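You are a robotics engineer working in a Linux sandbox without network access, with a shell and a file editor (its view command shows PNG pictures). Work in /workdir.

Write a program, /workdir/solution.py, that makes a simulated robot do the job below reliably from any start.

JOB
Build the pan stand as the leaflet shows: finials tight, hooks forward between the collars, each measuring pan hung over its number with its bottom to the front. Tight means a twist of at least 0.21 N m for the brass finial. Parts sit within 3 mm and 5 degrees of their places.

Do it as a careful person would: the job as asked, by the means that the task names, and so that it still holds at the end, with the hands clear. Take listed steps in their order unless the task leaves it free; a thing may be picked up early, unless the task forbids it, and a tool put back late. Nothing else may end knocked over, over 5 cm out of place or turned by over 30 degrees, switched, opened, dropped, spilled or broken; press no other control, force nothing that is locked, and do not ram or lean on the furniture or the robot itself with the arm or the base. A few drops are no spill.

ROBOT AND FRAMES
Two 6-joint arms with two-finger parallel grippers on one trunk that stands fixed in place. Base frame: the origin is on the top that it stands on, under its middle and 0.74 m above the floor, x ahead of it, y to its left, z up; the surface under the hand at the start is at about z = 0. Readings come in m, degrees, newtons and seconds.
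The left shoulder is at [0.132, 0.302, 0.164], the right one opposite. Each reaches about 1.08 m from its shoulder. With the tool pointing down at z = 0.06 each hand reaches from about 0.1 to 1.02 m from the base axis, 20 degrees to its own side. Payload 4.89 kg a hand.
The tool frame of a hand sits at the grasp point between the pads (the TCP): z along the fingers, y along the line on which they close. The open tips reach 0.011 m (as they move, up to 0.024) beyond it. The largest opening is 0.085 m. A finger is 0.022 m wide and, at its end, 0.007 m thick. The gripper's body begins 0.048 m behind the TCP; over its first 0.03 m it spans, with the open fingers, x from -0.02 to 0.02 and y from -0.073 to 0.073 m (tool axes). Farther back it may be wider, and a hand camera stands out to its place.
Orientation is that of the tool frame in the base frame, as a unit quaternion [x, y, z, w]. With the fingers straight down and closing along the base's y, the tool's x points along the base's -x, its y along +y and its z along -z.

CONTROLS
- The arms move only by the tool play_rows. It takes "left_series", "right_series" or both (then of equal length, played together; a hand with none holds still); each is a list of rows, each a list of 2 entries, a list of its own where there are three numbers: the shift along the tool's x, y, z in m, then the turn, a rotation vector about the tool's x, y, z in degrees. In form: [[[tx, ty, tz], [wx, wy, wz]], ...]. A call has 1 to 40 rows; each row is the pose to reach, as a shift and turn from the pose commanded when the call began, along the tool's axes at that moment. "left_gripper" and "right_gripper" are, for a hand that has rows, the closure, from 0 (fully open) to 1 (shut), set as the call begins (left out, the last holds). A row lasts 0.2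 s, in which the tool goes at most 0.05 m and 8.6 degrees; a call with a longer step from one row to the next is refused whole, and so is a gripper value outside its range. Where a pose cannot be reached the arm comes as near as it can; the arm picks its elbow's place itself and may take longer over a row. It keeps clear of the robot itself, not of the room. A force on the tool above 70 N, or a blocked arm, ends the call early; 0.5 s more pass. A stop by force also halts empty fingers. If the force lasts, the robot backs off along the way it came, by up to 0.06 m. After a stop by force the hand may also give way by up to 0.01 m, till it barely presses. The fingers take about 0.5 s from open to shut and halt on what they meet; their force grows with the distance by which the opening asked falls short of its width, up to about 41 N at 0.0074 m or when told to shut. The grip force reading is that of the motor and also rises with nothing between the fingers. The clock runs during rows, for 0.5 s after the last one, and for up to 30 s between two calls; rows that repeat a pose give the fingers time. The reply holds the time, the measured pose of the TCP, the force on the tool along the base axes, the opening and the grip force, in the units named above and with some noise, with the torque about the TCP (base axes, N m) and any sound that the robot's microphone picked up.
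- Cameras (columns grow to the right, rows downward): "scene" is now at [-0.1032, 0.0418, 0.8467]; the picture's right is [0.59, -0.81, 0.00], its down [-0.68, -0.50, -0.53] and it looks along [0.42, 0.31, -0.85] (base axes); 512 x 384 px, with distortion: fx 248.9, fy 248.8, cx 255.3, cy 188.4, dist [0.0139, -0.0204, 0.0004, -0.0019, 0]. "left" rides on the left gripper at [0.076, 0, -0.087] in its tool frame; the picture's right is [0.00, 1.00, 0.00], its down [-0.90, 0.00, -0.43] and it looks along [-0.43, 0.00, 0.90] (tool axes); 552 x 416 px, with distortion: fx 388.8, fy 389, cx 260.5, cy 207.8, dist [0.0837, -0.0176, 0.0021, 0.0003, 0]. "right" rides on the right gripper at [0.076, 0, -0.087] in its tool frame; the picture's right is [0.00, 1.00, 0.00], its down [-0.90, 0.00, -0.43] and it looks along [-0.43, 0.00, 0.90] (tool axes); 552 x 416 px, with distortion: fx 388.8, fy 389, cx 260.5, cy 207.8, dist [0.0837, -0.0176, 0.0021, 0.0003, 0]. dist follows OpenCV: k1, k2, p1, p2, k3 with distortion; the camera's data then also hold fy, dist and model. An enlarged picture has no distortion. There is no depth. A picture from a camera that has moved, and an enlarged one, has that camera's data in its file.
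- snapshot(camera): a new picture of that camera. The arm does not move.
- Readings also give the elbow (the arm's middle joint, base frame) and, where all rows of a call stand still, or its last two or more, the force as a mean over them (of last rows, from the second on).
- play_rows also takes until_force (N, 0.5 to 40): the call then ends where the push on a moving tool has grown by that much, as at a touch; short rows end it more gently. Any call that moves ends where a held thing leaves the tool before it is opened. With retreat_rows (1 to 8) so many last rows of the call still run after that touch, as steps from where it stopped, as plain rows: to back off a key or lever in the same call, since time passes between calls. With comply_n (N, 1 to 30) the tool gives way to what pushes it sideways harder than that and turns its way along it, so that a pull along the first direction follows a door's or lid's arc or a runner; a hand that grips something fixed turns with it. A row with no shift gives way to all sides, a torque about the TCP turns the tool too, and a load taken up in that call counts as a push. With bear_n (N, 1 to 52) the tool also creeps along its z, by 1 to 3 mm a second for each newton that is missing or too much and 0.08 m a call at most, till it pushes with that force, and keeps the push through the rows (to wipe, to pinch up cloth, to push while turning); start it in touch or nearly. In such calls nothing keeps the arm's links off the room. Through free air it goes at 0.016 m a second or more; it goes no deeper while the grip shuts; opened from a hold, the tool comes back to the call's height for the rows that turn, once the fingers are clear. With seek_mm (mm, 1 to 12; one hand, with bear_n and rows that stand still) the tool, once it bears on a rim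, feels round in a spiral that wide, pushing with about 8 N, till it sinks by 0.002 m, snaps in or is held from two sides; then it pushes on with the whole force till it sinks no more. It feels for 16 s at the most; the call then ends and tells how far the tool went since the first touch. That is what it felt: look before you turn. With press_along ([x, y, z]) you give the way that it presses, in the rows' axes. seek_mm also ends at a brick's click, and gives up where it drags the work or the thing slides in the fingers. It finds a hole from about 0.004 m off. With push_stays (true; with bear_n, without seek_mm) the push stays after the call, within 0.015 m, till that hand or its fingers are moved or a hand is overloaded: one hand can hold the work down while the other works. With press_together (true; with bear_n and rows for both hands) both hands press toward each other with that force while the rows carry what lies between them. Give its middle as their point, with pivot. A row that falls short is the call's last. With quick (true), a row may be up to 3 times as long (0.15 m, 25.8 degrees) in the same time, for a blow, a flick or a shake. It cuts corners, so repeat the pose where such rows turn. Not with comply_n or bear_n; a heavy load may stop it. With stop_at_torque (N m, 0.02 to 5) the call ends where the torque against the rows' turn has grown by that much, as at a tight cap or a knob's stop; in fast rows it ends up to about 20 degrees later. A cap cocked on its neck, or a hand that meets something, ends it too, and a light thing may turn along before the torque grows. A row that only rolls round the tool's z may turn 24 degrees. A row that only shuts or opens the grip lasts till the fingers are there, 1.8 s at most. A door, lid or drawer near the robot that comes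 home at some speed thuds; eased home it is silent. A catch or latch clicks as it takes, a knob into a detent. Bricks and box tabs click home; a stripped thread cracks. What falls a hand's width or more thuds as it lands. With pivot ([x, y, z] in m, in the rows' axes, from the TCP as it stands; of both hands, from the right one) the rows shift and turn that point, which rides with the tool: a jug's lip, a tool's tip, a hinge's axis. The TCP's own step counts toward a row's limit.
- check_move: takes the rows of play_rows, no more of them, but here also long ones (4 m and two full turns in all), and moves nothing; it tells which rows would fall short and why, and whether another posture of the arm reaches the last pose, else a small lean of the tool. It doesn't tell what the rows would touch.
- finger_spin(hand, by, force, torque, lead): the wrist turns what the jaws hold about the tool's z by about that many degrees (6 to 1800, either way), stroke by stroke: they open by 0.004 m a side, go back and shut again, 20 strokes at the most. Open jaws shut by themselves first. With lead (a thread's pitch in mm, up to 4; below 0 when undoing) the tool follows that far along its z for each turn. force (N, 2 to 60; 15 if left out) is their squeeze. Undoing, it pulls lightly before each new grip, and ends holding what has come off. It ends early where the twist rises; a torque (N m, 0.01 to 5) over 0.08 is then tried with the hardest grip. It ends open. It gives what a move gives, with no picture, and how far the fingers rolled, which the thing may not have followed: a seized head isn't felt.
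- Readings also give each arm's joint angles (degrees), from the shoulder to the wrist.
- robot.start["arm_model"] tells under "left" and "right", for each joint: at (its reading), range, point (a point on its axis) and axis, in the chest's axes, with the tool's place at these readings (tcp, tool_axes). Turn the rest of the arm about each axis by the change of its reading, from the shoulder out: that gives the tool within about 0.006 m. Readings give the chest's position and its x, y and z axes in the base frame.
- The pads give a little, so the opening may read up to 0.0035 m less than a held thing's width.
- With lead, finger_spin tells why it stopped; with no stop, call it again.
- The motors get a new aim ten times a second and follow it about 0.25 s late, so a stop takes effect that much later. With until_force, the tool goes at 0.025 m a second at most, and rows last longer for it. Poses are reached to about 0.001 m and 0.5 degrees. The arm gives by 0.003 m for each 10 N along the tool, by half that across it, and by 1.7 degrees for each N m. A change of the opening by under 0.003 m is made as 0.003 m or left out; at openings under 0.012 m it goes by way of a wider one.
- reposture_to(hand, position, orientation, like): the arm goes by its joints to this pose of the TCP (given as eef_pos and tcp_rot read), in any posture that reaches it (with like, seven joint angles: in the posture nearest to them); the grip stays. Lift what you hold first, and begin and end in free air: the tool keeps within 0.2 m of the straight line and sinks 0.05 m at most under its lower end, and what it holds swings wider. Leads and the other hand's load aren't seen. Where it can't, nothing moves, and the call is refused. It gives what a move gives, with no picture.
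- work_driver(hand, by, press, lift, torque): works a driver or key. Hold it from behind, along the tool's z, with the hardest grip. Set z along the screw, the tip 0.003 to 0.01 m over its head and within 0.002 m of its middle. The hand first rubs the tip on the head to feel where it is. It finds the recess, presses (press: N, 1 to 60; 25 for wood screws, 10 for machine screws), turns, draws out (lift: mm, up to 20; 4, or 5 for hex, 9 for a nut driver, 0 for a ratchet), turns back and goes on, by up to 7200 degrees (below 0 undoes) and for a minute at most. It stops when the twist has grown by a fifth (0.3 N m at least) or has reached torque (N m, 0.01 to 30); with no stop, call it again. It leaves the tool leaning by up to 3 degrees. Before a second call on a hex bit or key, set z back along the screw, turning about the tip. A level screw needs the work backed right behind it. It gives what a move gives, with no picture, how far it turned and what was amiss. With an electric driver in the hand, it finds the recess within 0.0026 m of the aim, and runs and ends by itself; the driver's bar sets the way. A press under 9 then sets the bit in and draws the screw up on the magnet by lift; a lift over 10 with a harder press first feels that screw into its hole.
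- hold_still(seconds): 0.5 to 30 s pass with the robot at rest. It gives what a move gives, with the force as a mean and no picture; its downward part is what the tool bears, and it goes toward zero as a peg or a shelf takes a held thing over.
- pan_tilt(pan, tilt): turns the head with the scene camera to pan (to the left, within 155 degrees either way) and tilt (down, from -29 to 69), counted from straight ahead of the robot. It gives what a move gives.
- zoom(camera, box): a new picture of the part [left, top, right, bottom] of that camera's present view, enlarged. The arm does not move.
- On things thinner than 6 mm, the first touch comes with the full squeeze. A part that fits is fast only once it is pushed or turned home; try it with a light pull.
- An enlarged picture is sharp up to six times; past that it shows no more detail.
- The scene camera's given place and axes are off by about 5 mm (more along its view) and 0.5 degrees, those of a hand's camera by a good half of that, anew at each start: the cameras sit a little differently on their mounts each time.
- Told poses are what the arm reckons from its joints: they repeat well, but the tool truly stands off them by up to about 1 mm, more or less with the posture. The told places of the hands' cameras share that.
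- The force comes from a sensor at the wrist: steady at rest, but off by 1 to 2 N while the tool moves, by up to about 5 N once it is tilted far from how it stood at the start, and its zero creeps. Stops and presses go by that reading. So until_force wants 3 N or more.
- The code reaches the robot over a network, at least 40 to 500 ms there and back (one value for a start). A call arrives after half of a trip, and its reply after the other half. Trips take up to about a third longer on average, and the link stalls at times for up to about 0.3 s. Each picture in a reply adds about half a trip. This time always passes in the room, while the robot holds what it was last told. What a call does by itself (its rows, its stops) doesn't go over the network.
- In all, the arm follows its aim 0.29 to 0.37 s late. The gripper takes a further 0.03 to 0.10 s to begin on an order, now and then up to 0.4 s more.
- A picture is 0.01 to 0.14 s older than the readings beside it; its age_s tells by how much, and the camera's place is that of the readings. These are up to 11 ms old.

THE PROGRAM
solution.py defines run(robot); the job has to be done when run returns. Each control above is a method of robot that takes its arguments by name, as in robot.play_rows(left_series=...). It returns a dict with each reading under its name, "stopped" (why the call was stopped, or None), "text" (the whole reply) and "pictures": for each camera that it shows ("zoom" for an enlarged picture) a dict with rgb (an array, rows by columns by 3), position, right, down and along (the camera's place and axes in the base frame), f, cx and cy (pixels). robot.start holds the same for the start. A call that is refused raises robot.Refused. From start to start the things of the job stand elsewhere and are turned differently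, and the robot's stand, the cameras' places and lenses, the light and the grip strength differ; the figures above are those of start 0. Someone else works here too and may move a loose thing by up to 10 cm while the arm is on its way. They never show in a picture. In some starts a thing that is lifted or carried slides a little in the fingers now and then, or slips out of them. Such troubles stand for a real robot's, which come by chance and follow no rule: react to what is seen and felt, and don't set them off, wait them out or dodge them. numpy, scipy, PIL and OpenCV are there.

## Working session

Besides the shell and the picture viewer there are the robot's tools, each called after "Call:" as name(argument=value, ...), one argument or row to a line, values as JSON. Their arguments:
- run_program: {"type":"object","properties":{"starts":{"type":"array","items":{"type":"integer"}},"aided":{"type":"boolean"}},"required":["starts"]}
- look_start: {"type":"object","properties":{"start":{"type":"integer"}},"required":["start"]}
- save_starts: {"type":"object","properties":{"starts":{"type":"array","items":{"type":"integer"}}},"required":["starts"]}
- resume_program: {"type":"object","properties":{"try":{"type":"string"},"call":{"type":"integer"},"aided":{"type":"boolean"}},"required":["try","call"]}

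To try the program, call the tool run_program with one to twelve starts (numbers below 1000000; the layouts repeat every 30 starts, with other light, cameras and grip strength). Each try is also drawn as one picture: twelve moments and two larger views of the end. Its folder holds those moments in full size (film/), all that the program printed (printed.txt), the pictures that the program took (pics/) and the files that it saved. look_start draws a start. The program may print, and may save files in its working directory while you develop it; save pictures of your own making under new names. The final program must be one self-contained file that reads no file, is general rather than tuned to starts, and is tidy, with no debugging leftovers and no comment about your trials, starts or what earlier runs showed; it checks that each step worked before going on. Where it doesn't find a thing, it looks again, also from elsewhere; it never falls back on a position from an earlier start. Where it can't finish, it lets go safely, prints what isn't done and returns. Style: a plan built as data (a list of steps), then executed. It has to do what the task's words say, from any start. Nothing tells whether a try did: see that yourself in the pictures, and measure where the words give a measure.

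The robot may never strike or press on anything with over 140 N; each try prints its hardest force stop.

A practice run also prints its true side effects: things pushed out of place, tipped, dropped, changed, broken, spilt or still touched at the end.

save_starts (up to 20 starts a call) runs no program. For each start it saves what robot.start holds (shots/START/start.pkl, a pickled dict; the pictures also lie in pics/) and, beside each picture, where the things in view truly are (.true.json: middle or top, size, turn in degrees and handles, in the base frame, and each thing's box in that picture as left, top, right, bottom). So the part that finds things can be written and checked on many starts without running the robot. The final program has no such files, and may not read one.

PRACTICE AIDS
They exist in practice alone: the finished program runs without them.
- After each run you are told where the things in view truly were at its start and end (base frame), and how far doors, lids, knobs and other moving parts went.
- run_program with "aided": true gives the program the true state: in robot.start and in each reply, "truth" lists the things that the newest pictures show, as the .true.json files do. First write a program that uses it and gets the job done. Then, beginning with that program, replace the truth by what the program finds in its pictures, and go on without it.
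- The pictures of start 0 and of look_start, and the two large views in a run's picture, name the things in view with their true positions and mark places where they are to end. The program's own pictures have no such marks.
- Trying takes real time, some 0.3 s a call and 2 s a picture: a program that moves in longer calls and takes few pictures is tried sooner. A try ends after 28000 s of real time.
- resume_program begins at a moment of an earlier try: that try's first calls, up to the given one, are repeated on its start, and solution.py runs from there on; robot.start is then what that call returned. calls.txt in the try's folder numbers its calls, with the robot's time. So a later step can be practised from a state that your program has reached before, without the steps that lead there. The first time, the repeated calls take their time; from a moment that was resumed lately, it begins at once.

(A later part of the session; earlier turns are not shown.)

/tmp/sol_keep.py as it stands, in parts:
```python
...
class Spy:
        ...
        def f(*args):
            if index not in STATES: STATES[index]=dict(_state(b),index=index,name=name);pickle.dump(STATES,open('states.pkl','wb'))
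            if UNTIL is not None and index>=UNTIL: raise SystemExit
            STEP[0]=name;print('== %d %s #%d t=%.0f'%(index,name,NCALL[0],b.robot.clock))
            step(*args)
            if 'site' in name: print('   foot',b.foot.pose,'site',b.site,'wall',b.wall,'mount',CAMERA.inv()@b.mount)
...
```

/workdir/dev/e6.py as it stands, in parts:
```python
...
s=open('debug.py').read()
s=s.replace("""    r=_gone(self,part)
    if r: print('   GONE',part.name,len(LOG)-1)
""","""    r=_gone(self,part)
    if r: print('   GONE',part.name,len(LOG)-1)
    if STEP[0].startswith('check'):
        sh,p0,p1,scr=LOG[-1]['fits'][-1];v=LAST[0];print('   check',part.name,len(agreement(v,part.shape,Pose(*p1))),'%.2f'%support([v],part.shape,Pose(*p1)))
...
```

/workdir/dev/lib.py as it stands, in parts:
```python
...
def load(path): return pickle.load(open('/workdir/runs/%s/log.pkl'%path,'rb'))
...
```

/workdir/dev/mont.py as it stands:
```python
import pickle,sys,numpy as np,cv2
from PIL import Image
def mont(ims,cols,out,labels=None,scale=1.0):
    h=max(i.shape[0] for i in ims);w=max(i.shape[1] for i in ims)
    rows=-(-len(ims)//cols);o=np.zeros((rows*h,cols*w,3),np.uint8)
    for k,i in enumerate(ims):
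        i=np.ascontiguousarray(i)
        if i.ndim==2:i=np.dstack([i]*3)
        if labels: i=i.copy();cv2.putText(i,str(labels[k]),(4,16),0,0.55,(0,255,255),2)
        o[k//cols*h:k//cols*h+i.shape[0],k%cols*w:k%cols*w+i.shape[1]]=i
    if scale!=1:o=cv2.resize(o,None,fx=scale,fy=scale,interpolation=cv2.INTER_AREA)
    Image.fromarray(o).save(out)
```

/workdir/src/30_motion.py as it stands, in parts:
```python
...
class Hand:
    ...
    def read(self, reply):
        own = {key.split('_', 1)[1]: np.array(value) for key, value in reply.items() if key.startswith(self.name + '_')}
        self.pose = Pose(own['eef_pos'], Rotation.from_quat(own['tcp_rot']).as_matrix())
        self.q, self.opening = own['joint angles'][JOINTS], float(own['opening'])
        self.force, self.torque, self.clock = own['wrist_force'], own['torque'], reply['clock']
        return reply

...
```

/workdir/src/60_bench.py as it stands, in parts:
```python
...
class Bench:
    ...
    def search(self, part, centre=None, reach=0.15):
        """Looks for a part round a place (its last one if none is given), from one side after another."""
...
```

Call:
run_program(
  starts=[237,238,239,240,241,242,243,244,245,246,247,257],
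)

```text
start 237: the program ran to its end; ended at 1246 s after 510 calls; force stops 0; side effects: none; picture: runs/051_start237/film.png
truly, at the start (base frame, m): limestone foot middle [0.303, 0.411, 0.024], turned 85.0 degrees; square brass post middle [0.297, 0.024, 0.123], turned 85.0 degrees; square brass post middle [0.306, 0.124, 0.123], turned 85.0 degrees; collared brass rail middle [0.469, 0.415, 0.025], turned 78.0 degrees; saddle hook middle [0.409, -0.008, 0.049], turned 85.0 degrees; saddle hook middle [0.413, 0.04, 0.049], turned 85.0 degrees; saddle hook middle [0.417, 0.088, 0.049], turned 85.0 degrees; saddle hook middle [0.422, 0.136, 0.049], turned 85.0 degrees; tiny measuring pan middle [0.301, 0.715, 0.024], turned -92.0 degrees; small measuring pan middle [0.463, 0.808, 0.026], turned -92.0 degrees; medium measuring pan middle [0.305, 0.815, 0.028], turned -92.0 degrees; large measuring pan middle [0.458, 0.709, 0.029], turned -92.0 degrees; brass finial middle [0.476, -0.006, 0.027], turned -54.0 degrees; brass finial middle [0.472, 0.109, 0.027], turned 178.0 degrees; hook board middle [0.401, 0.065, 0.037], turned 85.0 degrees; rail board middle [0.469, 0.415, 0.009], turned 78.0 degrees
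truly, at the end (base frame, m): limestone foot middle [0.33, 0.397, 0.024], turned 89.0 degrees; square brass post middle [0.332, 0.557, 0.132], turned 88.0 degrees; square brass post middle [0.328, 0.237, 0.132], turned 88.0 degrees; collared brass rail middle [0.331, 0.398, 0.228], turned 89.0 degrees; saddle hook middle [0.346, 0.505, 0.211], turned 89.0 degrees; saddle hook middle [0.345, 0.433, 0.211], turned 89.0 degrees; saddle hook middle [0.344, 0.362, 0.211], turned 89.0 degrees; saddle hook middle [0.343, 0.289, 0.211], turned 89.0 degrees; tiny measuring pan middle [0.351, 0.289, 0.143], turned -91.0 degrees; small measuring pan middle [0.352, 0.361, 0.139], turned -91.0 degrees; medium measuring pan middle [0.353, 0.433, 0.136], turned -91.0 degrees; large measuring pan middle [0.355, 0.505, 0.133], turned -91.0 degrees; brass finial middle [0.332, 0.557, 0.25], turned -83.0 degrees; brass finial middle [0.329, 0.237, 0.25], turned 150.0 degrees; rail board middle [0.469, 0.415, 0.009], turned 78.0 degrees
The pan stand is built.

start 238: the program ran to its end; ended at 1714 s after 593 calls; force stops 0; side effects: none; picture: runs/051_start238/film.png
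truly, at the start (base frame, m): limestone foot middle [0.306, 0.424, 0.024], turned 74.0 degrees; square brass post middle [0.297, 0.014, 0.123], turned 95.0 degrees; square brass post middle [0.289, 0.114, 0.123], turned 95.0 degrees; collared brass rail middle [0.53, 0.471, 0.009], turned 93.0 degrees; saddle hook middle [0.413, 0.002, 0.049], turned 95.0 degrees; saddle hook middle [0.409, 0.05, 0.049], turned 95.0 degrees; saddle hook middle [0.405, 0.097, 0.049], turned 95.0 degrees; saddle hook middle [0.401, 0.145, 0.049], turned 95.0 degrees; tiny measuring pan middle [0.298, 0.712, 0.024], turned -91.0 degrees; small measuring pan middle [0.458, 0.808, 0.026], turned -91.0 degrees; medium measuring pan middle [0.3, 0.812, 0.028], turned -91.0 degrees; large measuring pan middle [0.456, 0.708, 0.029], turned -91.0 degrees; brass finial middle [0.491, 0.03, 0.027], turned 95.0 degrees; brass finial middle [0.483, 0.13, 0.027], turned 95.0 degrees; hook board middle [0.393, 0.072, 0.037], turned 95.0 degrees; pan board middle [0.376, 0.76, 0.006], turned 89.0 degrees
truly, at the end (base frame, m): limestone foot middle [0.356, 0.395, 0.024], turned 86.0 degrees; square brass post middle [0.366, 0.555, 0.132], turned 85.0 degrees; square brass post middle [0.346, 0.235, 0.132], turned 85.0 degrees; collared brass rail middle [0.357, 0.395, 0.228], turned 86.0 degrees; saddle hook middle [0.377, 0.502, 0.211], turned 86.0 degrees; saddle hook middle [0.372, 0.431, 0.211], turned 86.0 degrees; saddle hook middle [0.368, 0.358, 0.211], turned 86.0 degrees; saddle hook middle [0.363, 0.286, 0.211], turned 86.0 degrees; tiny measuring pan middle [0.372, 0.285, 0.143], turned -92.0 degrees; small measuring pan middle [0.376, 0.357, 0.139], turned -94.0 degrees; medium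 measuring pan middle [0.38, 0.431, 0.136], turned -94.0 degrees; large measuring pan middle [0.385, 0.501, 0.133], turned -94.0 degrees; brass finial middle [0.367, 0.554, 0.25], turned 67.0 degrees; brass finial middle [0.347, 0.235, 0.25], turned 67.0 degrees; rail board middle [0.47, 0.42, 0.009], turned 90.0 degrees
finial 2: what was held has slipped out of the fingers
The pan stand is built.

start 239: the program ran to its end; ended at 1441 s after 404 calls; force stops 0; side effects: none; picture: runs/051_start239/film.png
truly, at the start (base frame, m): limestone foot middle [0.285, 0.407, 0.024], turned 91.0 degrees; square brass post middle [0.312, 0.021, 0.123], turned 92.0 degrees; square brass post middle [0.308, 0.121, 0.123], turned 92.0 degrees; collared brass rail middle [0.447, 0.42, 0.025], turned 89.0 degrees; saddle hook middle [0.427, 0.003, 0.049], turned 92.0 degrees; saddle hook middle [0.425, 0.051, 0.049], turned 92.0 degrees; saddle hook middle [0.423, 0.099, 0.049], turned 92.0 degrees; saddle hook middle [0.422, 0.147, 0.049], turned 92.0 degrees; large measuring pan middle [0.46, 0.729, 0.029], turned -85.0 degrees; brass finial middle [0.516, 0.012, 0.027], turned -98.0 degrees; brass finial middle [0.503, 0.128, 0.027], turned 92.0 degrees; hook board middle [0.41, 0.075, 0.037], turned 92.0 degrees; rail board middle [0.447, 0.42, 0.009], turned 89.0 degrees; pan board middle [0.375, 0.772, 0.006], turned 95.0 degrees
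truly, at the end (base frame, m): limestone foot middle [0.341, 0.399, 0.024], turned 89.0 degrees; square brass post middle [0.402, 0.024, 0.08], turned 92.0 degrees; square brass post middle [0.34, 0.239, 0.132], turned 89.0 degrees; collared brass rail middle [0.447, 0.42, 0.025], turned 89.0 degrees; saddle hook middle [0.427, 0.003, 0.049], turned 92.0 degrees; saddle hook middle [0.425, 0.051, 0.049], turned 92.0 degrees; saddle hook middle [0.423, 0.099, 0.049], turned 92.0 degrees; saddle hook middle [0.422, 0.147, 0.049], turned 92.0 degrees; tiny measuring pan middle [0.303, 0.716, 0.024], turned -85.0 degrees; large measuring pan middle [0.46, 0.729, 0.029], turned -85.0 degrees; brass finial middle [0.516, 0.012, 0.027], turned -98.0 degrees; brass finial middle [0.503, 0.128, 0.027], turned 92.0 degrees; rail board middle [0.447, 0.42, 0.009], turned 89.0 degrees
post 2: what was held has slipped out of the fingers
post 2: the post 2 is not to be found
post 2: the post 2 is not to be found
post 2: the post 2 is not to be found
post 2: the post 2 is not to be found
post 2: the post 2 is not to be found
post 2: the post 2 is not to be found
post 2: the post 2 is not to be found
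Not done: post 2, rail, finial 1, finial 2, hook 1, hook 2, hook 3, hook 4, finding the pans, 25 ml pan, 40 ml pan, 60 ml pan, 80 ml pan, checking the pans

start 240: the program ran to its end; ended at 3025 s after 1066 calls; force stops 0; side effects: none; picture: runs/051_start240/film.png
truly, at the start (base frame, m): limestone foot middle [0.297, 0.41, 0.024], turned 93.0 degrees; square brass post middle [0.299, 0.012, 0.123], turned 91.0 degrees; square brass post middle [0.297, 0.112, 0.123], turned 91.0 degrees; collared brass rail middle [0.488, 0.47, 0.027], turned -92.0 degrees; saddle hook middle [0.414, -0.008, 0.049], turned 91.0 degrees; saddle hook middle [0.413, 0.04, 0.049], turned 91.0 degrees; saddle hook middle [0.412, 0.088, 0.049], turned 91.0 degrees; saddle hook middle [0.411, 0.136, 0.049], turned 91.0 degrees; tiny measuring pan middle [0.298, 0.7, 0.024], turned -90.0 degrees; small measuring pan middle [0.456, 0.8, 0.026], turned -90.0 degrees; large measuring pan middle [0.456, 0.7, 0.029], turned -90.0 degrees; brass finial middle [0.494, 0.015, 0.027], turned 91.0 degrees; brass finial middle [0.511, 0.099, 0.027], turned 2.0 degrees; rail board middle [0.474, 0.425, 0.009], turned 86.0 degrees; hook board middle [0.398, 0.063, 0.037], turned 91.0 degrees; pan board middle [0.375, 0.75, 0.006], turned 90.0 degrees
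truly, at the end (base frame, m): limestone foot middle [0.353, 0.41, 0.024], turned 90.0 degrees; square brass post middle [0.353, 0.57, 0.132], turned 89.0 degrees; square brass post middle [0.354, 0.25, 0.132], turned 89.0 degrees; collared brass rail middle [0.355, 0.41, 0.228], turned -90.0 degrees; saddle hook middle [0.367, 0.518, 0.211], turned 90.0 degrees; saddle hook middle [0.369, 0.446, 0.212], turned 90.0 degrees; saddle hook middle [0.368, 0.373, 0.211], turned 90.0 degrees; saddle hook middle [0.368, 0.301, 0.211], turned 90.0 degrees; tiny measuring pan middle [0.376, 0.301, 0.143], turned -89.0 degrees; small measuring pan middle [0.377, 0.373, 0.139], turned -90.0 degrees; large measuring pan middle [0.376, 0.518, 0.133], turned -90.0 degrees; brass finial middle [0.355, 0.25, 0.25], turned -23.0 degrees; rail board middle [0.474, 0.425, 0.009], turned 86.0 degrees
hook 3: what was held has slipped out of the fingers
hook 3: there is no room to take the hook 2
hook 3: there is no room to take the hook 2
hook 3: there is no room to take the hook 2
40 ml pan: what was held has slipped out of the fingers
60 ml pan: the 60 ml pan is not in the fingers as it should be
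60 ml pan: the 60 ml pan is not in the fingers as it should be
60 ml pan: the 60 ml pan is not in the fingers as it should be
60 ml pan: the 60 ml pan is not in the fingers as it should be
60 ml pan: the 60 ml pan is not in the fingers as it should be
60 ml pan: the 60 ml pan is not in the fingers as it should be
60 ml pan: what was held has slipped out of the fingers
60 ml pan: the 60 ml pan is not to be found
60 ml pan: the 60 ml pan is not to be found
60 ml pan: the 60 ml pan is not to be found
60 ml pan: the 60 ml pan is not to be found
60 ml pan: the 60 ml pan is not to be found
60 ml pan: the 60 ml pan is not to be found
60 ml pan: the 60 ml pan is not to be found
60 ml pan: the 60 ml pan is not to be found
60 ml pan: the 60 ml pan is not to be found
Not done: 60 ml pan

start 241: the program ran to its end; ended at 1228 s after 530 calls; force stops 0; side effects: none; picture: runs/051_start241/film.png
truly, at the start (base frame, m): limestone foot middle [0.29, 0.423, 0.024], turned 90.0 degrees; square brass post middle [0.285, 0.035, 0.123], turned 90.0 degrees; square brass post middle [0.285, 0.135, 0.123], turned 90.0 degrees; collared brass rail middle [0.463, 0.393, 0.026], turned 76.0 degrees; saddle hook middle [0.399, 0.013, 0.049], turned 90.0 degrees; saddle hook middle [0.399, 0.061, 0.049], turned 90.0 degrees; saddle hook middle [0.399, 0.109, 0.049], turned 90.0 degrees; saddle hook middle [0.399, 0.157, 0.049], turned 90.0 degrees; tiny measuring pan middle [0.298, 0.7, 0.024], turned -90.0 degrees; small measuring pan middle [0.456, 0.8, 0.026], turned -90.0 degrees; medium measuring pan middle [0.298, 0.8, 0.028], turned -90.0 degrees; large measuring pan middle [0.456, 0.7, 0.029], turned -90.0 degrees; brass finial middle [0.48,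 0.035, 0.027], turned 90.0 degrees; brass finial middle [0.479, 0.146, 0.027], turned -44.0 degrees; rail board middle [0.478, 0.425, 0.009], turned 90.0 degrees; hook board middle [0.385, 0.085, 0.037], turned 90.0 degrees
truly, at the end (base frame, m): limestone foot middle [0.346, 0.423, 0.024], turned 96.0 degrees; square brass post middle [0.328, 0.582, 0.132], turned 95.0 degrees; square brass post middle [0.363, 0.264, 0.132], turned 95.0 degrees; collared brass rail middle [0.346, 0.424, 0.228], turned 96.0 degrees; saddle hook middle [0.347, 0.533, 0.211], turned 96.0 degrees; saddle hook middle [0.355, 0.461, 0.211], turned 96.0 degrees; saddle hook middle [0.363, 0.389, 0.211], turned 96.0 degrees; saddle hook middle [0.371, 0.318, 0.211], turned 96.0 degrees; tiny measuring pan middle [0.379, 0.318, 0.143], turned -83.0 degrees; small measuring pan middle [0.371, 0.39, 0.139], turned -84.0 degrees; medium measuring pan middle [0.364, 0.462, 0.136], turned -84.0 degrees; large measuring pan middle [0.355, 0.534, 0.133], turned -84.0 degrees; brass finial middle [0.329, 0.582, 0.25], turned 63.0 degrees; brass finial middle [0.363, 0.264, 0.25], turned -69.0 degrees; rail board middle [0.478, 0.425, 0.009], turned 90.0 degrees
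The pan stand is built.

start 242: the program ran to its end; ended at 1418 s after 600 calls; force stops 0; side effects: none; picture: runs/051_start242/film.png
truly, at the start (base frame, m): limestone foot middle [0.281, 0.524, 0.024], turned 97.0 degrees; square brass post middle [0.287, 0.134, 0.123], turned 90.0 degrees; square brass post middle [0.286, 0.234, 0.123], turned 90.0 degrees; collared brass rail middle [0.47, 0.52, 0.025], turned 90.0 degrees; saddle hook middle [0.401, 0.112, 0.049], turned 90.0 degrees; saddle hook middle [0.401, 0.16, 0.049], turned 90.0 degrees; saddle hook middle [0.401, 0.208, 0.049], turned 90.0 degrees; saddle hook middle [0.4, 0.256, 0.049], turned 90.0 degrees; tiny measuring pan middle [0.298, 0.8, 0.024], turned -90.0 degrees; small measuring pan middle [0.456, 0.9, 0.026], turned -90.0 degrees; medium measuring pan middle [0.298, 0.9, 0.028], turned -90.0 degrees; large measuring pan middle [0.456, 0.8, 0.029], turned -90.0 degrees; brass finial middle [0.493, 0.146, 0.027], turned 14.0 degrees; brass finial middle [0.481, 0.235, 0.027], turned 90.0 degrees; pan board middle [0.375, 0.85, 0.006], turned 90.0 degrees; hook board middle [0.386, 0.184, 0.037], turned 90.0 degrees
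truly, at the end (base frame, m): limestone foot middle [0.337, 0.524, 0.024], turned 99.0 degrees; square brass post middle [0.312, 0.682, 0.132], turned 98.0 degrees; square brass post middle [0.363, 0.366, 0.132], turned 98.0 degrees; collared brass rail middle [0.338, 0.525, 0.228], turned 99.0 degrees; saddle hook middle [0.333, 0.634, 0.211], turned 99.0 degrees; saddle hook middle [0.345, 0.563, 0.211], turned 99.0 degrees; saddle hook middle [0.357, 0.492, 0.211], turned 99.0 degrees; saddle hook middle [0.369, 0.421, 0.211], turned 99.0 degrees; tiny measuring pan middle [0.376, 0.422, 0.143], turned -81.0 degrees; small measuring pan middle [0.365, 0.493, 0.139], turned -82.0 degrees; medium measuring pan middle [0.353, 0.564, 0.136], turned -80.0 degrees; large measuring pan middle [0.341, 0.635, 0.133], turned -81.0 degrees; brass finial middle [0.312, 0.682, 0.25], turned -9.0 degrees; brass finial middle [0.364, 0.366, 0.25], turned 65.0 degrees; rail board middle [0.47, 0.52, 0.009], turned 90.0 degrees
40 ml pan: what was held has slipped out of the fingers
40 ml pan: the 40 ml pan is not where it was
60 ml pan: what was held has slipped out of the fingers
The pan stand is built.

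start 243: the program ran to its end; ended at 1426 s after 605 calls; force stops 0; side effects: none; picture: runs/051_start243/film.png
truly, at the start (base frame, m): limestone foot middle [0.302, 0.508, 0.024], turned 88.0 degrees; square brass post middle [0.303, 0.116, 0.123], turned 87.0 degrees; square brass post middle [0.307, 0.216, 0.123], turned 87.0 degrees; collared brass rail middle [0.478, 0.487, 0.024], turned 65.0 degrees; saddle hook middle [0.416, 0.089, 0.049], turned 87.0 degrees; saddle hook middle [0.42, 0.185, 0.049], turned 87.0 degrees; saddle hook middle [0.422, 0.233, 0.049], turned 87.0 degrees; tiny measuring pan middle [0.298, 0.8, 0.024], turned -90.0 degrees; small measuring pan middle [0.456, 0.9, 0.026], turned -90.0 degrees; medium measuring pan middle [0.298, 0.9, 0.028], turned -90.0 degrees; large measuring pan middle [0.456, 0.8, 0.029], turned -90.0 degrees; brass finial middle [0.497, 0.108, 0.027], turned 87.0 degrees; brass finial middle [0.482, 0.211, 0.027], turned 87.0 degrees; pan board middle [0.375, 0.85, 0.006], turned 90.0 degrees; pan stand leaflet middle [0.07, 0.846, 0.133], turned 83.0 degrees; teal t-shirt middle [0.255, 1.148, 0.022], its own corners (two of the hem, then the upper outer ends) [[0.232, 1.199, 0.003], [0.261, 1.144, 0.002], [0.193, 1.116, 0.001], [0.37, 1.192, 0.001]], the middle of its top edge [0.29, 1.103, 0.002], 22% lying open
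truly, at the end (base frame, m): limestone foot middle [0.359, 0.49, 0.024], turned 93.0 degrees; square brass post middle [0.351, 0.65, 0.132], turned 91.0 degrees; square brass post middle [0.367, 0.331, 0.132], turned 92.0 degrees; collared brass rail middle [0.359, 0.49, 0.228], turned 93.0 degrees; saddle hook middle [0.367, 0.598, 0.211], turned 93.0 degrees; saddle hook middle [0.371, 0.527, 0.211], turned 93.0 degrees; saddle hook middle [0.374, 0.454, 0.211], turned 93.0 degrees; saddle hook middle [0.378, 0.383, 0.211], turned 93.0 degrees; tiny measuring pan middle [0.385, 0.383, 0.143], turned -87.0 degrees; small measuring pan middle [0.383, 0.455, 0.139], turned -87.0 degrees; medium measuring pan middle [0.379, 0.527, 0.136], turned -87.0 degrees; large measuring pan middle [0.375, 0.599, 0.133], turned -87.0 degrees; brass finial middle [0.351, 0.65, 0.25], turned 62.0 degrees; brass finial middle [0.367, 0.331, 0.25], turned 65.0 degrees; rail board middle [0.463, 0.519, 0.009], turned 93.0 degrees
60 ml pan: the ring of the 60 ml pan does not go over the wire
80 ml pan: the 80 ml pan is not in the fingers as it should be
80 ml pan: the 80 ml pan is not in the fingers as it should be
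The pan stand is built.

start 244: the program ran to its end; ended at 1536 s after 552 calls; force stops 0; side effects: none; picture: runs/051_start244/film.png
truly, at the start (base frame, m): limestone foot middle [0.299, 0.421, 0.024], turned 91.0 degrees; square brass post middle [0.292, 0.013, 0.123], turned 90.0 degrees; square brass post middle [0.292, 0.113, 0.123], turned 90.0 degrees; collared brass rail middle [0.446, 0.486, 0.025], turned -103.0 degrees; saddle hook middle [0.406, -0.009, 0.049], turned 90.0 degrees; saddle hook middle [0.407, 0.039, 0.049], turned 90.0 degrees; saddle hook middle [0.407, 0.087, 0.049], turned 90.0 degrees; saddle hook middle [0.407, 0.135, 0.049], turned 90.0 degrees; small measuring pan middle [0.462, 0.798, 0.026], turned -92.0 degrees; large measuring pan middle [0.458, 0.698, 0.029], turned -92.0 degrees; brass finial middle [0.495, 0.03, 0.027], turned 156.0 degrees; brass finial middle [0.476, 0.124, 0.027], turned 44.0 degrees; hook board middle [0.392, 0.063, 0.037], turned 90.0 degrees; rail board middle [0.46, 0.418, 0.009], turned 88.0 degrees; pan board middle [0.379, 0.752, 0.006], turned 88.0 degrees
truly, at the end (base frame, m): limestone foot middle [0.348, 0.41, 0.024], turned 90.0 degrees; square brass post middle [0.348, 0.57, 0.132], turned 88.0 degrees; square brass post middle [0.348, 0.25, 0.132], turned 88.0 degrees; collared brass rail middle [0.348, 0.41, 0.228], turned -90.0 degrees; saddle hook middle [0.361, 0.519, 0.211], turned 90.0 degrees; saddle hook middle [0.361, 0.447, 0.211], turned 90.0 degrees; saddle hook middle [0.361, 0.375, 0.211], turned 90.0 degrees; saddle hook middle [0.362, 0.302, 0.211], turned 90.0 degrees; tiny measuring pan middle [0.37, 0.302, 0.143], turned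 -90.0 degrees; small measuring pan middle [0.369, 0.375, 0.139], turned -90.0 degrees; medium measuring pan middle [0.37, 0.447, 0.136], turned -90.0 degrees; large measuring pan middle [0.369, 0.519, 0.133], turned -90.0 degrees; brass finial middle [0.348, 0.57, 0.25], turned 126.0 degrees; brass finial middle [0.348, 0.25, 0.25], turned 23.0 degrees; rail board middle [0.46, 0.418, 0.009], turned 88.0 degrees
finial 2: the finial 2 is not where it was
The pan stand is built.

start 245: the program ran to its end; ended at 1644 s after 685 calls; force stops 0; side effects: none; picture: runs/051_start245/film.png
truly, at the start (base frame, m): limestone foot middle [0.286, 0.417, 0.024], turned 94.0 degrees; square brass post middle [0.297, 0.022, 0.123], turned 95.0 degrees; square brass post middle [0.289, 0.122, 0.123], turned 95.0 degrees; collared brass rail middle [0.418, 0.451, 0.009], turned 90.0 degrees; saddle hook middle [0.413, 0.01, 0.049], turned 95.0 degrees; saddle hook middle [0.409, 0.058, 0.049], turned 95.0 degrees; saddle hook middle [0.405, 0.106, 0.049], turned 95.0 degrees; saddle hook middle [0.401, 0.154, 0.049], turned 95.0 degrees; small measuring pan middle [0.456, 0.8, 0.026], turned -90.0 degrees; large measuring pan middle [0.456, 0.7, 0.029], turned -90.0 degrees; brass finial middle [0.492, 0.039, 0.027], turned 95.0 degrees; brass finial middle [0.483, 0.138, 0.027], turned 95.0 degrees; hook board middle [0.393, 0.081, 0.037], turned 95.0 degrees; rail board middle [0.47, 0.42, 0.009], turned 90.0 degrees; pan board middle [0.375, 0.75, 0.006], turned 90.0 degrees
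truly, at the end (base frame, m): limestone foot middle [0.35, 0.417, 0.024], turned 94.0 degrees; square brass post middle [0.339, 0.576, 0.132], turned 93.0 degrees; square brass post middle [0.363, 0.258, 0.132], turned 93.0 degrees; collared brass rail middle [0.352, 0.417, 0.228], turned 94.0 degrees; saddle hook middle [0.356, 0.526, 0.211], turned 94.0 degrees; saddle hook middle [0.362, 0.454, 0.211], turned 94.0 degrees; saddle hook middle [0.368, 0.383, 0.211], turned 94.0 degrees; saddle hook middle [0.373, 0.31, 0.211], turned 94.0 degrees; tiny measuring pan middle [0.381, 0.311, 0.143], turned -85.0 degrees; small measuring pan middle [0.376, 0.384, 0.139], turned -86.0 degrees; medium measuring pan middle [0.37, 0.455, 0.136], turned -85.0 degrees; large measuring pan middle [0.365, 0.527, 0.132], turned -86.0 degrees; brass finial middle [0.339, 0.576, 0.25], turned 87.0 degrees; brass finial middle [0.363, 0.258, 0.25], turned 84.0 degrees; rail board middle [0.47, 0.42, 0.009], turned 90.0 degrees
finial 1: what was held has slipped out of the fingers
40 ml pan: what was held has slipped out of the fingers
40 ml pan: what was held has slipped out of the fingers
The pan stand is built.

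start 246: the program ran to its end; ended at 1643 s after 665 calls; force stops 0; side effects: none; picture: runs/051_start246/film.png
truly, at the start (base frame, m): limestone foot middle [0.298, 0.464, 0.024], turned 92.0 degrees; square brass post middle [0.298, 0.065, 0.123], turned 95.0 degrees; square brass post middle [0.29, 0.164, 0.123], turned 95.0 degrees; collared brass rail middle [0.452, 0.494, 0.024], turned -102.0 degrees; saddle hook middle [0.414, 0.052, 0.049], turned 95.0 degrees; saddle hook middle [0.41, 0.1, 0.049], turned 95.0 degrees; saddle hook middle [0.406, 0.147, 0.049], turned 95.0 degrees; saddle hook middle [0.402, 0.195, 0.049], turned 95.0 degrees; tiny measuring pan middle [0.298, 0.75, 0.024], turned -90.0 degrees; small measuring pan middle [0.456, 0.85, 0.026], turned -90.0 degrees; medium measuring pan middle [0.298, 0.85, 0.028], turned -90.0 degrees; large measuring pan middle [0.456, 0.75, 0.029], turned -90.0 degrees; brass finial middle [0.492, 0.08, 0.027], turned 95.0 degrees; brass finial middle [0.484, 0.18, 0.027], turned 95.0 degrees; hook board middle [0.394, 0.122, 0.037], turned 95.0 degrees; rail board middle [0.474, 0.472, 0.009], turned 91.0 degrees
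truly, at the end (base frame, m): limestone foot middle [0.354, 0.453, 0.024], turned 96.0 degrees; square brass post middle [0.336, 0.612, 0.132], turned 95.0 degrees; square brass post middle [0.372, 0.294, 0.132], turned 95.0 degrees; collared brass rail middle [0.354, 0.454, 0.228], turned -84.0 degrees; saddle hook middle [0.355, 0.563, 0.211], turned 96.0 degrees; saddle hook middle [0.363, 0.491, 0.211], turned 96.0 degrees; saddle hook middle [0.371, 0.42, 0.211], turned 96.0 degrees; saddle hook middle [0.379, 0.347, 0.211], turned 96.0 degrees; tiny measuring pan middle [0.388, 0.348, 0.143], turned -83.0 degrees; small measuring pan middle [0.38, 0.421, 0.139], turned -84.0 degrees; medium measuring pan middle [0.371, 0.492, 0.136], turned -84.0 degrees; large measuring pan middle [0.363, 0.564, 0.133], turned -84.0 degrees; brass finial middle [0.336, 0.612, 0.25], turned 80.0 degrees; brass finial middle [0.372, 0.294, 0.25], turned 23.0 degrees; rail board middle [0.474, 0.472, 0.009], turned 91.0 degrees
finial 1: what was held has slipped out of the fingers
hook 1: what was held has slipped out of the fingers
The pan stand is built.

start 247: the program ran to its end; ended at 1213 s after 521 calls; force stops 0; side effects: none; picture: runs/051_start247/film.png
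truly, at the start (base frame, m): limestone foot middle [0.215, 0.462, 0.024], turned 92.0 degrees; square brass post middle [0.263, 0.066, 0.123], turned 88.0 degrees; square brass post middle [0.267, 0.166, 0.123], turned 88.0 degrees; collared brass rail middle [0.425, 0.469, 0.025], turned 84.0 degrees; saddle hook middle [0.377, 0.04, 0.049], turned 88.0 degrees; saddle hook middle [0.378, 0.088, 0.049], turned 88.0 degrees; saddle hook middle [0.38, 0.136, 0.049], turned 88.0 degrees; saddle hook middle [0.382, 0.184, 0.049], turned 88.0 degrees; tiny measuring pan middle [0.255, 0.742, 0.024], turned -87.0 degrees; small measuring pan middle [0.407, 0.851, 0.026], turned -87.0 degrees; medium measuring pan middle [0.25, 0.842, 0.028], turned -87.0 degrees; large measuring pan middle [0.413, 0.751, 0.029], turned -87.0 degrees; brass finial middle [0.458, 0.059, 0.027], turned 88.0 degrees; brass finial middle [0.462, 0.159, 0.027], turned 88.0 degrees; pan board middle [0.329, 0.797, 0.006], turned 93.0 degrees; hook board middle [0.365, 0.112, 0.037], turned 88.0 degrees
truly, at the end (base frame, m): limestone foot middle [0.301, 0.45, 0.024], turned 89.0 degrees; square brass post middle [0.302, 0.61, 0.132], turned 88.0 degrees; square brass post middle [0.299, 0.29, 0.132], turned 88.0 degrees; collared brass rail middle [0.301, 0.45, 0.228], turned 89.0 degrees; saddle hook middle [0.316, 0.559, 0.211], turned 89.0 degrees; saddle hook middle [0.315, 0.486, 0.211], turned 89.0 degrees; saddle hook middle [0.314, 0.415, 0.211], turned 89.0 degrees; saddle hook middle [0.314, 0.341, 0.211], turned 89.0 degrees; tiny measuring pan middle [0.322, 0.34, 0.143], turned -90.0 degrees; small measuring pan middle [0.323, 0.414, 0.139], turned -90.0 degrees; medium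 measuring pan middle [0.324, 0.486, 0.136], turned -91.0 degrees; large measuring pan middle [0.324, 0.559, 0.133], turned -91.0 degrees; brass finial middle [0.303, 0.609, 0.25], turned 66.0 degrees; brass finial middle [0.3, 0.29, 0.25], turned 71.0 degrees; rail board middle [0.425, 0.469, 0.009], turned 84.0 degrees
The pan stand is built.

start 257: the program ran to its end; ended at 1513 s after 578 calls; force stops 0; side effects: none; picture: runs/051_start257/film.png
truly, at the start (base frame, m): limestone foot middle [0.287, 0.462, 0.024], turned 94.0 degrees; square brass post middle [0.294, 0.076, 0.123], turned 93.0 degrees; square brass post middle [0.288, 0.176, 0.123], turned 93.0 degrees; collared brass rail middle [0.532, 0.468, 0.009], turned 88.0 degrees; saddle hook middle [0.409, 0.061, 0.049], turned 93.0 degrees; saddle hook middle [0.407, 0.108, 0.049], turned 93.0 degrees; saddle hook middle [0.404, 0.156, 0.049], turned 93.0 degrees; saddle hook middle [0.401, 0.204, 0.049], turned 93.0 degrees; tiny measuring pan middle [0.299, 0.761, 0.024], turned -89.0 degrees; small measuring pan middle [0.455, 0.865, 0.026], turned -89.0 degrees; medium measuring pan middle [0.297, 0.861, 0.028], turned -89.0 degrees; large measuring pan middle [0.457, 0.765, 0.029], turned -89.0 degrees; brass finial middle [0.477, 0.072, 0.027], turned -11.0 degrees; brass finial middle [0.483, 0.187, 0.027], turned 93.0 degrees; rail board middle [0.47, 0.463, 0.009], turned 90.0 degrees; hook board middle [0.391, 0.132, 0.037], turned 93.0 degrees
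truly, at the end (base frame, m): limestone foot middle [0.343, 0.461, 0.024], turned 95.0 degrees; square brass post middle [0.328, 0.621, 0.132], turned 94.0 degrees; square brass post middle [0.359, 0.302, 0.132], turned 94.0 degrees; collared brass rail middle [0.343, 0.462, 0.228], turned 96.0 degrees; saddle hook middle [0.346, 0.571, 0.211], turned 96.0 degrees; saddle hook middle [0.353, 0.499, 0.211], turned 96.0 degrees; saddle hook middle [0.36, 0.427, 0.211], turned 96.0 degrees; saddle hook middle [0.367, 0.356, 0.211], turned 96.0 degrees; tiny measuring pan middle [0.376, 0.356, 0.143], turned -84.0 degrees; small measuring pan middle [0.368, 0.428, 0.139], turned -84.0 degrees; medium measuring pan middle [0.361, 0.5, 0.136], turned -84.0 degrees; large measuring pan middle [0.353, 0.571, 0.133], turned -84.0 degrees; brass finial middle [0.329, 0.621, 0.25], turned -34.0 degrees; brass finial middle [0.359, 0.302, 0.25], turned 67.0 degrees; rail board middle [0.47, 0.463, 0.009], turned 90.0 degrees
rail: the rail is not where it was
The pan stand is built.
```

```bash
cd /workdir/dev; cat > sheet.py <<'E'
import glob,cv2,numpy as np,re,sys
run=glob.glob('/workdir/runs/%s*'%sys.argv[1])[0]
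fs=sorted(glob.glob(run+'/pics/*.png'),key=lambda f:int(re.findall(r'\d+',f.split('/')[-1])[0]))
calls=[l.split() for l in open(run+'/calls.txt')]
pc=[(int(c[0]),float(c[1])) for c in calls if c[-1] in('snapshot','zoom')]
off=len(fs)-len(pc);t0=float(sys.argv[2]);step=int(sys.argv[3]);n=int(sys.argv[4]);w=int(sys.argv[5])
k=[i for i,c in enumerate(pc) if c[1]>=t0][0];idx=list(range(k,len(pc),step))[:n];cols=1500//w
ims=[cv2.resize(cv2.imread(fs[i+off]),(w,w*3//4),interpolation=cv2.INTER_AREA) for i in idx]
for im,i in zip(ims,idx): cv2.putText(im,'%s %ds'%(fs[i+off].split('/')[-1].split('_')[0],pc[i][1]),(3,14),0,0.45,(0,255,255),1)
while len(ims)%cols: ims.append(ims[0]*0)
cv2.imwrite('/workdir/pics/%s.png'%(sys.argv[6] if len(sys.argv)>6 else 'a'),np.vstack([np.hstack(ims[i:i+cols]) for i in range(0,len(ims),cols)]))
E
python3 sheet.py 051_start239 190 1 30 250 a; python3 sheet.py 051_start240 1800 2 42 214 b
```

```text
(no output)
```

View /workdir/pics/a.png

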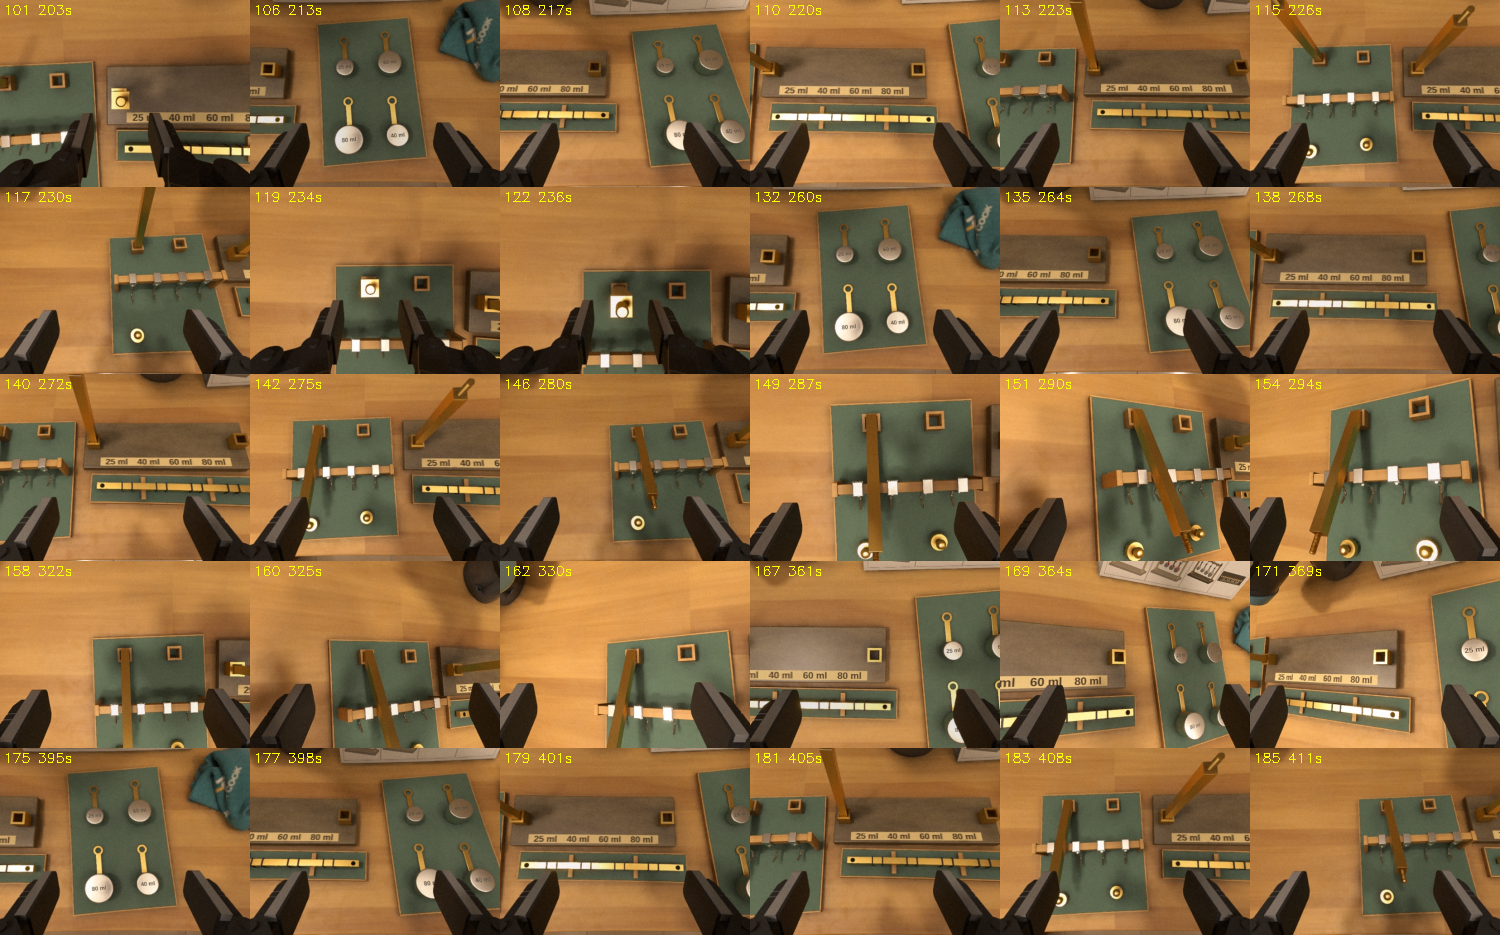

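View /workdir/pics/b.png

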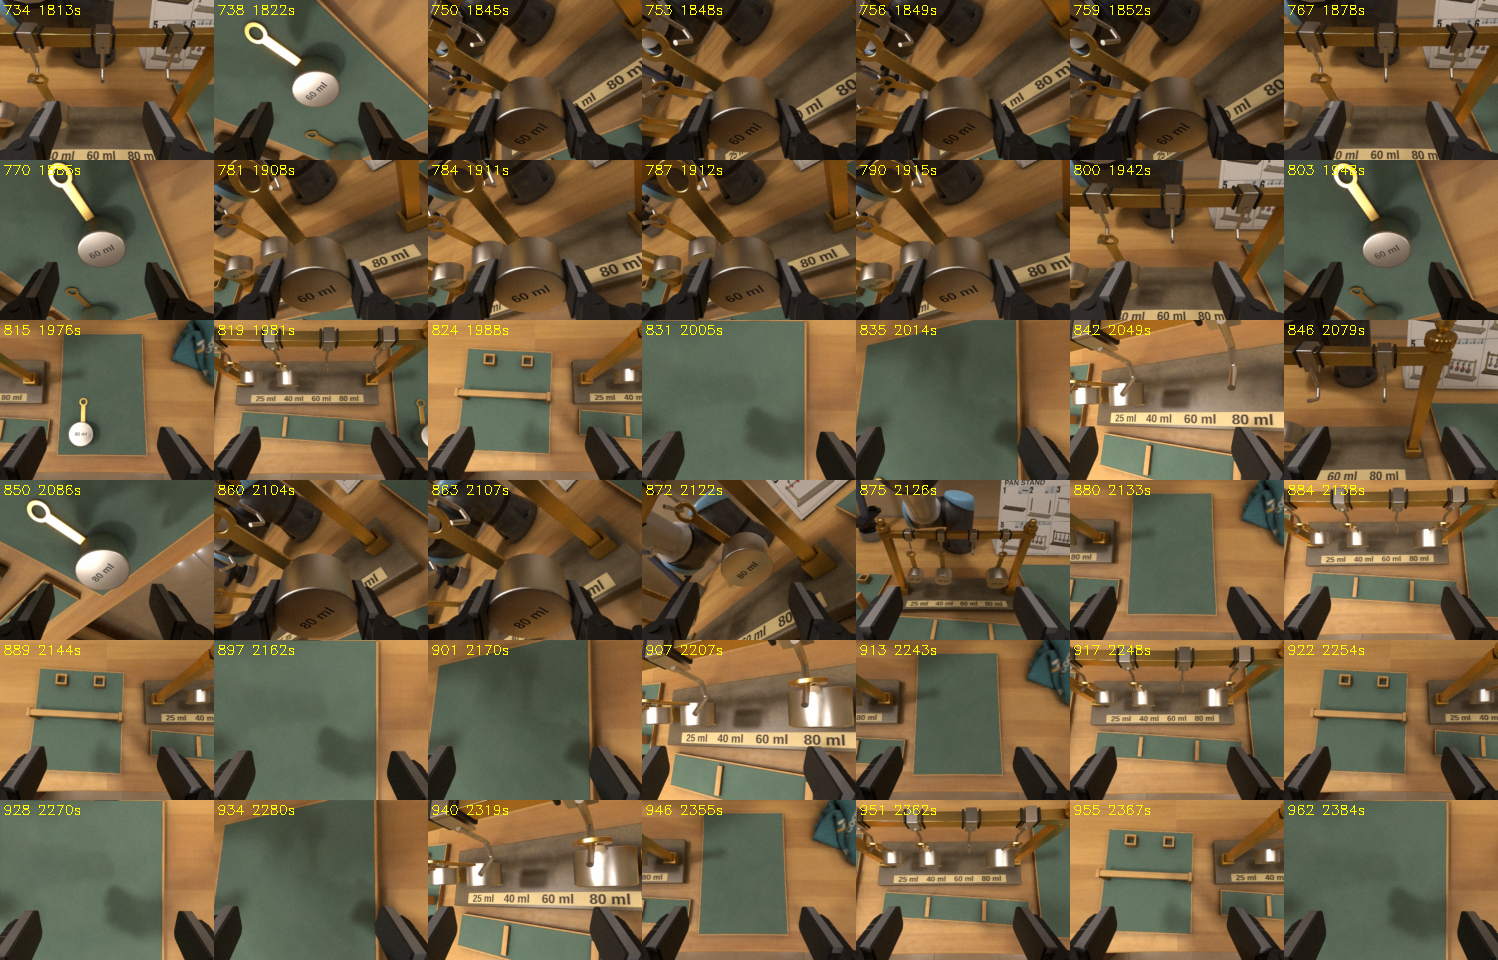

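```bash
cd /workdir/dev; python3 - <<'E'
import glob,re,numpy as np
rows=[]
for f in sorted(glob.glob('/workdir/runs/0[34]*/notes.txt')):
    if int(f.split('/')[3][:3])<35: continue
    step='';L=open(f).read().split('\n')
    for i,l in enumerate(L):
        if l.startswith('=='): step=l
        if l.startswith('   inspect') and 'ml pan' in step:
            m=re.search(r'\[([\d. ]+)\]',l)
            if m:
                s=[float(x) for x in m.group(1).split()]
                if len(s)>2: rows.append((s[-1],f.split('/')[3],step[:18],l[10:110],' / '.join(x.strip()[:40] for x in L[i+1:i+4])))
print(len(rows),np.percentile([r[0] for r in rows],[0,1,2,5,10,25,50]))
for r in sorted(rows)[:10]: print(r[1:4],r[4][:110])
E
cat > t239.py <<'E'
from lib import *
import json
def V(run,n,screens=True):
    f=glob.glob('/workdir/runs/%s/pics/%03d_*.png'%(run,n))[0];d=json.load(open(f[:-3]+'json'))
    print(n,{k:(np.round(v,3).tolist() if not isinstance(v,(str,dict)) else v) for k,v in d.items()})
V('051_start239',149)
E
python3 t239.py; ls ../runs/*start209* ../runs/*start179* -d
```

```text
424 [0.    0.    0.    0.    0.117 0.44  0.49 ]
('036_start120', '== 18 25 ml pan #2', ' 93 [] [0. 0. 0.] mm [0. 0. 0.] deg') 25 ml pan what was held has slipped out  / SLIP 25 ml pan hand [473.6 340.  150.3]  / DROP {'name': '25 ml pan
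('036_start120', '== 19 40 ml pan #2', ' 102 [] [0. 0. 0.] mm [0. 0. 0.] deg') 40 ml pan what was held has slipped out  / SLIP 40 ml pan hand [469.4 385.9 154.6]  / DROP {'name': '40 ml pan
('036_start120', '== 20 60 ml pan #3', ' 111 [] [0. 0. 0.] mm [0. 0. 0.] deg') 60 ml pan what was held has slipped out  / SLIP 60 ml pan hand [468.2 457.9 151.5]  / DROP {'name': '60 ml pan
('036_start120', '== 21 80 ml pan #3', ' 120 [] [0. 0. 0.] mm [0. 0. 0.] deg') 80 ml pan what was held has slipped out  / SLIP 80 ml pan hand [467.7 530.1 148.8]  / DROP {'name': '80 ml pan
('036_start123', '== 18 25 ml pan #3', ' 102 [] [0. 0. 0.] mm [0. 0. 0.] deg') 25 ml pan what was held has slipped out  / SLIP 25 ml pan hand [452.9 735.5 133.9]  / DROP {'name': '25 ml pan
('036_start123', '== 19 40 ml pan #3', ' 111 [] [0. 0. 0.] mm [0. 0. 0.] deg') 40 ml pan what was held has slipped out  / SLIP 40 ml pan hand [506.  683.2 100.9]  / DROP {'name': '40 ml pan
('036_start123', '== 20 60 ml pan #3', ' 120 [] [0. 0. 0.] mm [0. 0. 0.] deg') 60 ml pan what was held has slipped out  / SLIP 60 ml pan hand [446.5 564.7 151.3]  / DROP {'name': '60 ml pan
('036_start123', '== 21 80 ml pan #3', ' 127 [] [0. 0. 0.] mm [0. 0. 0.] deg') 80 ml pan what was held has slipped out  / SLIP 80 ml pan hand [464.8 719.  107.5]  / DROP {'name': '80 ml pan
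('036_start128', '== 18 25 ml pan #3', ' 105 [] [0. 0. 0.] mm [0. 0. 0.] deg') 25 ml pan what was held has slipped out  / SLIP 25 ml pan hand [466.7 309.8 157.2]  / DROP {'name': '25 ml pan
('036_start128', '== 19 40 ml pan #3', ' 114 [] [0. 0. 0.] mm [0. 0. 0.] deg') 40 ml pan what was held has slipped out  / SLIP 40 ml pan hand [466.3 381.6 153.5]  / DROP {'name': '40 ml pan
149 {'position': [0.381, 0.028, 0.377], 'right': [-0.002, 1.0, -0.001], 'down': [1.0, 0.002, -0.003], 'along': [-0.003, -0.001, -1.0], 'f': 485.8, 'cx': 273.7, 'cy': 205.8, 'age_s': 0.035}
../runs/041_start179
../runs/049_start209
```

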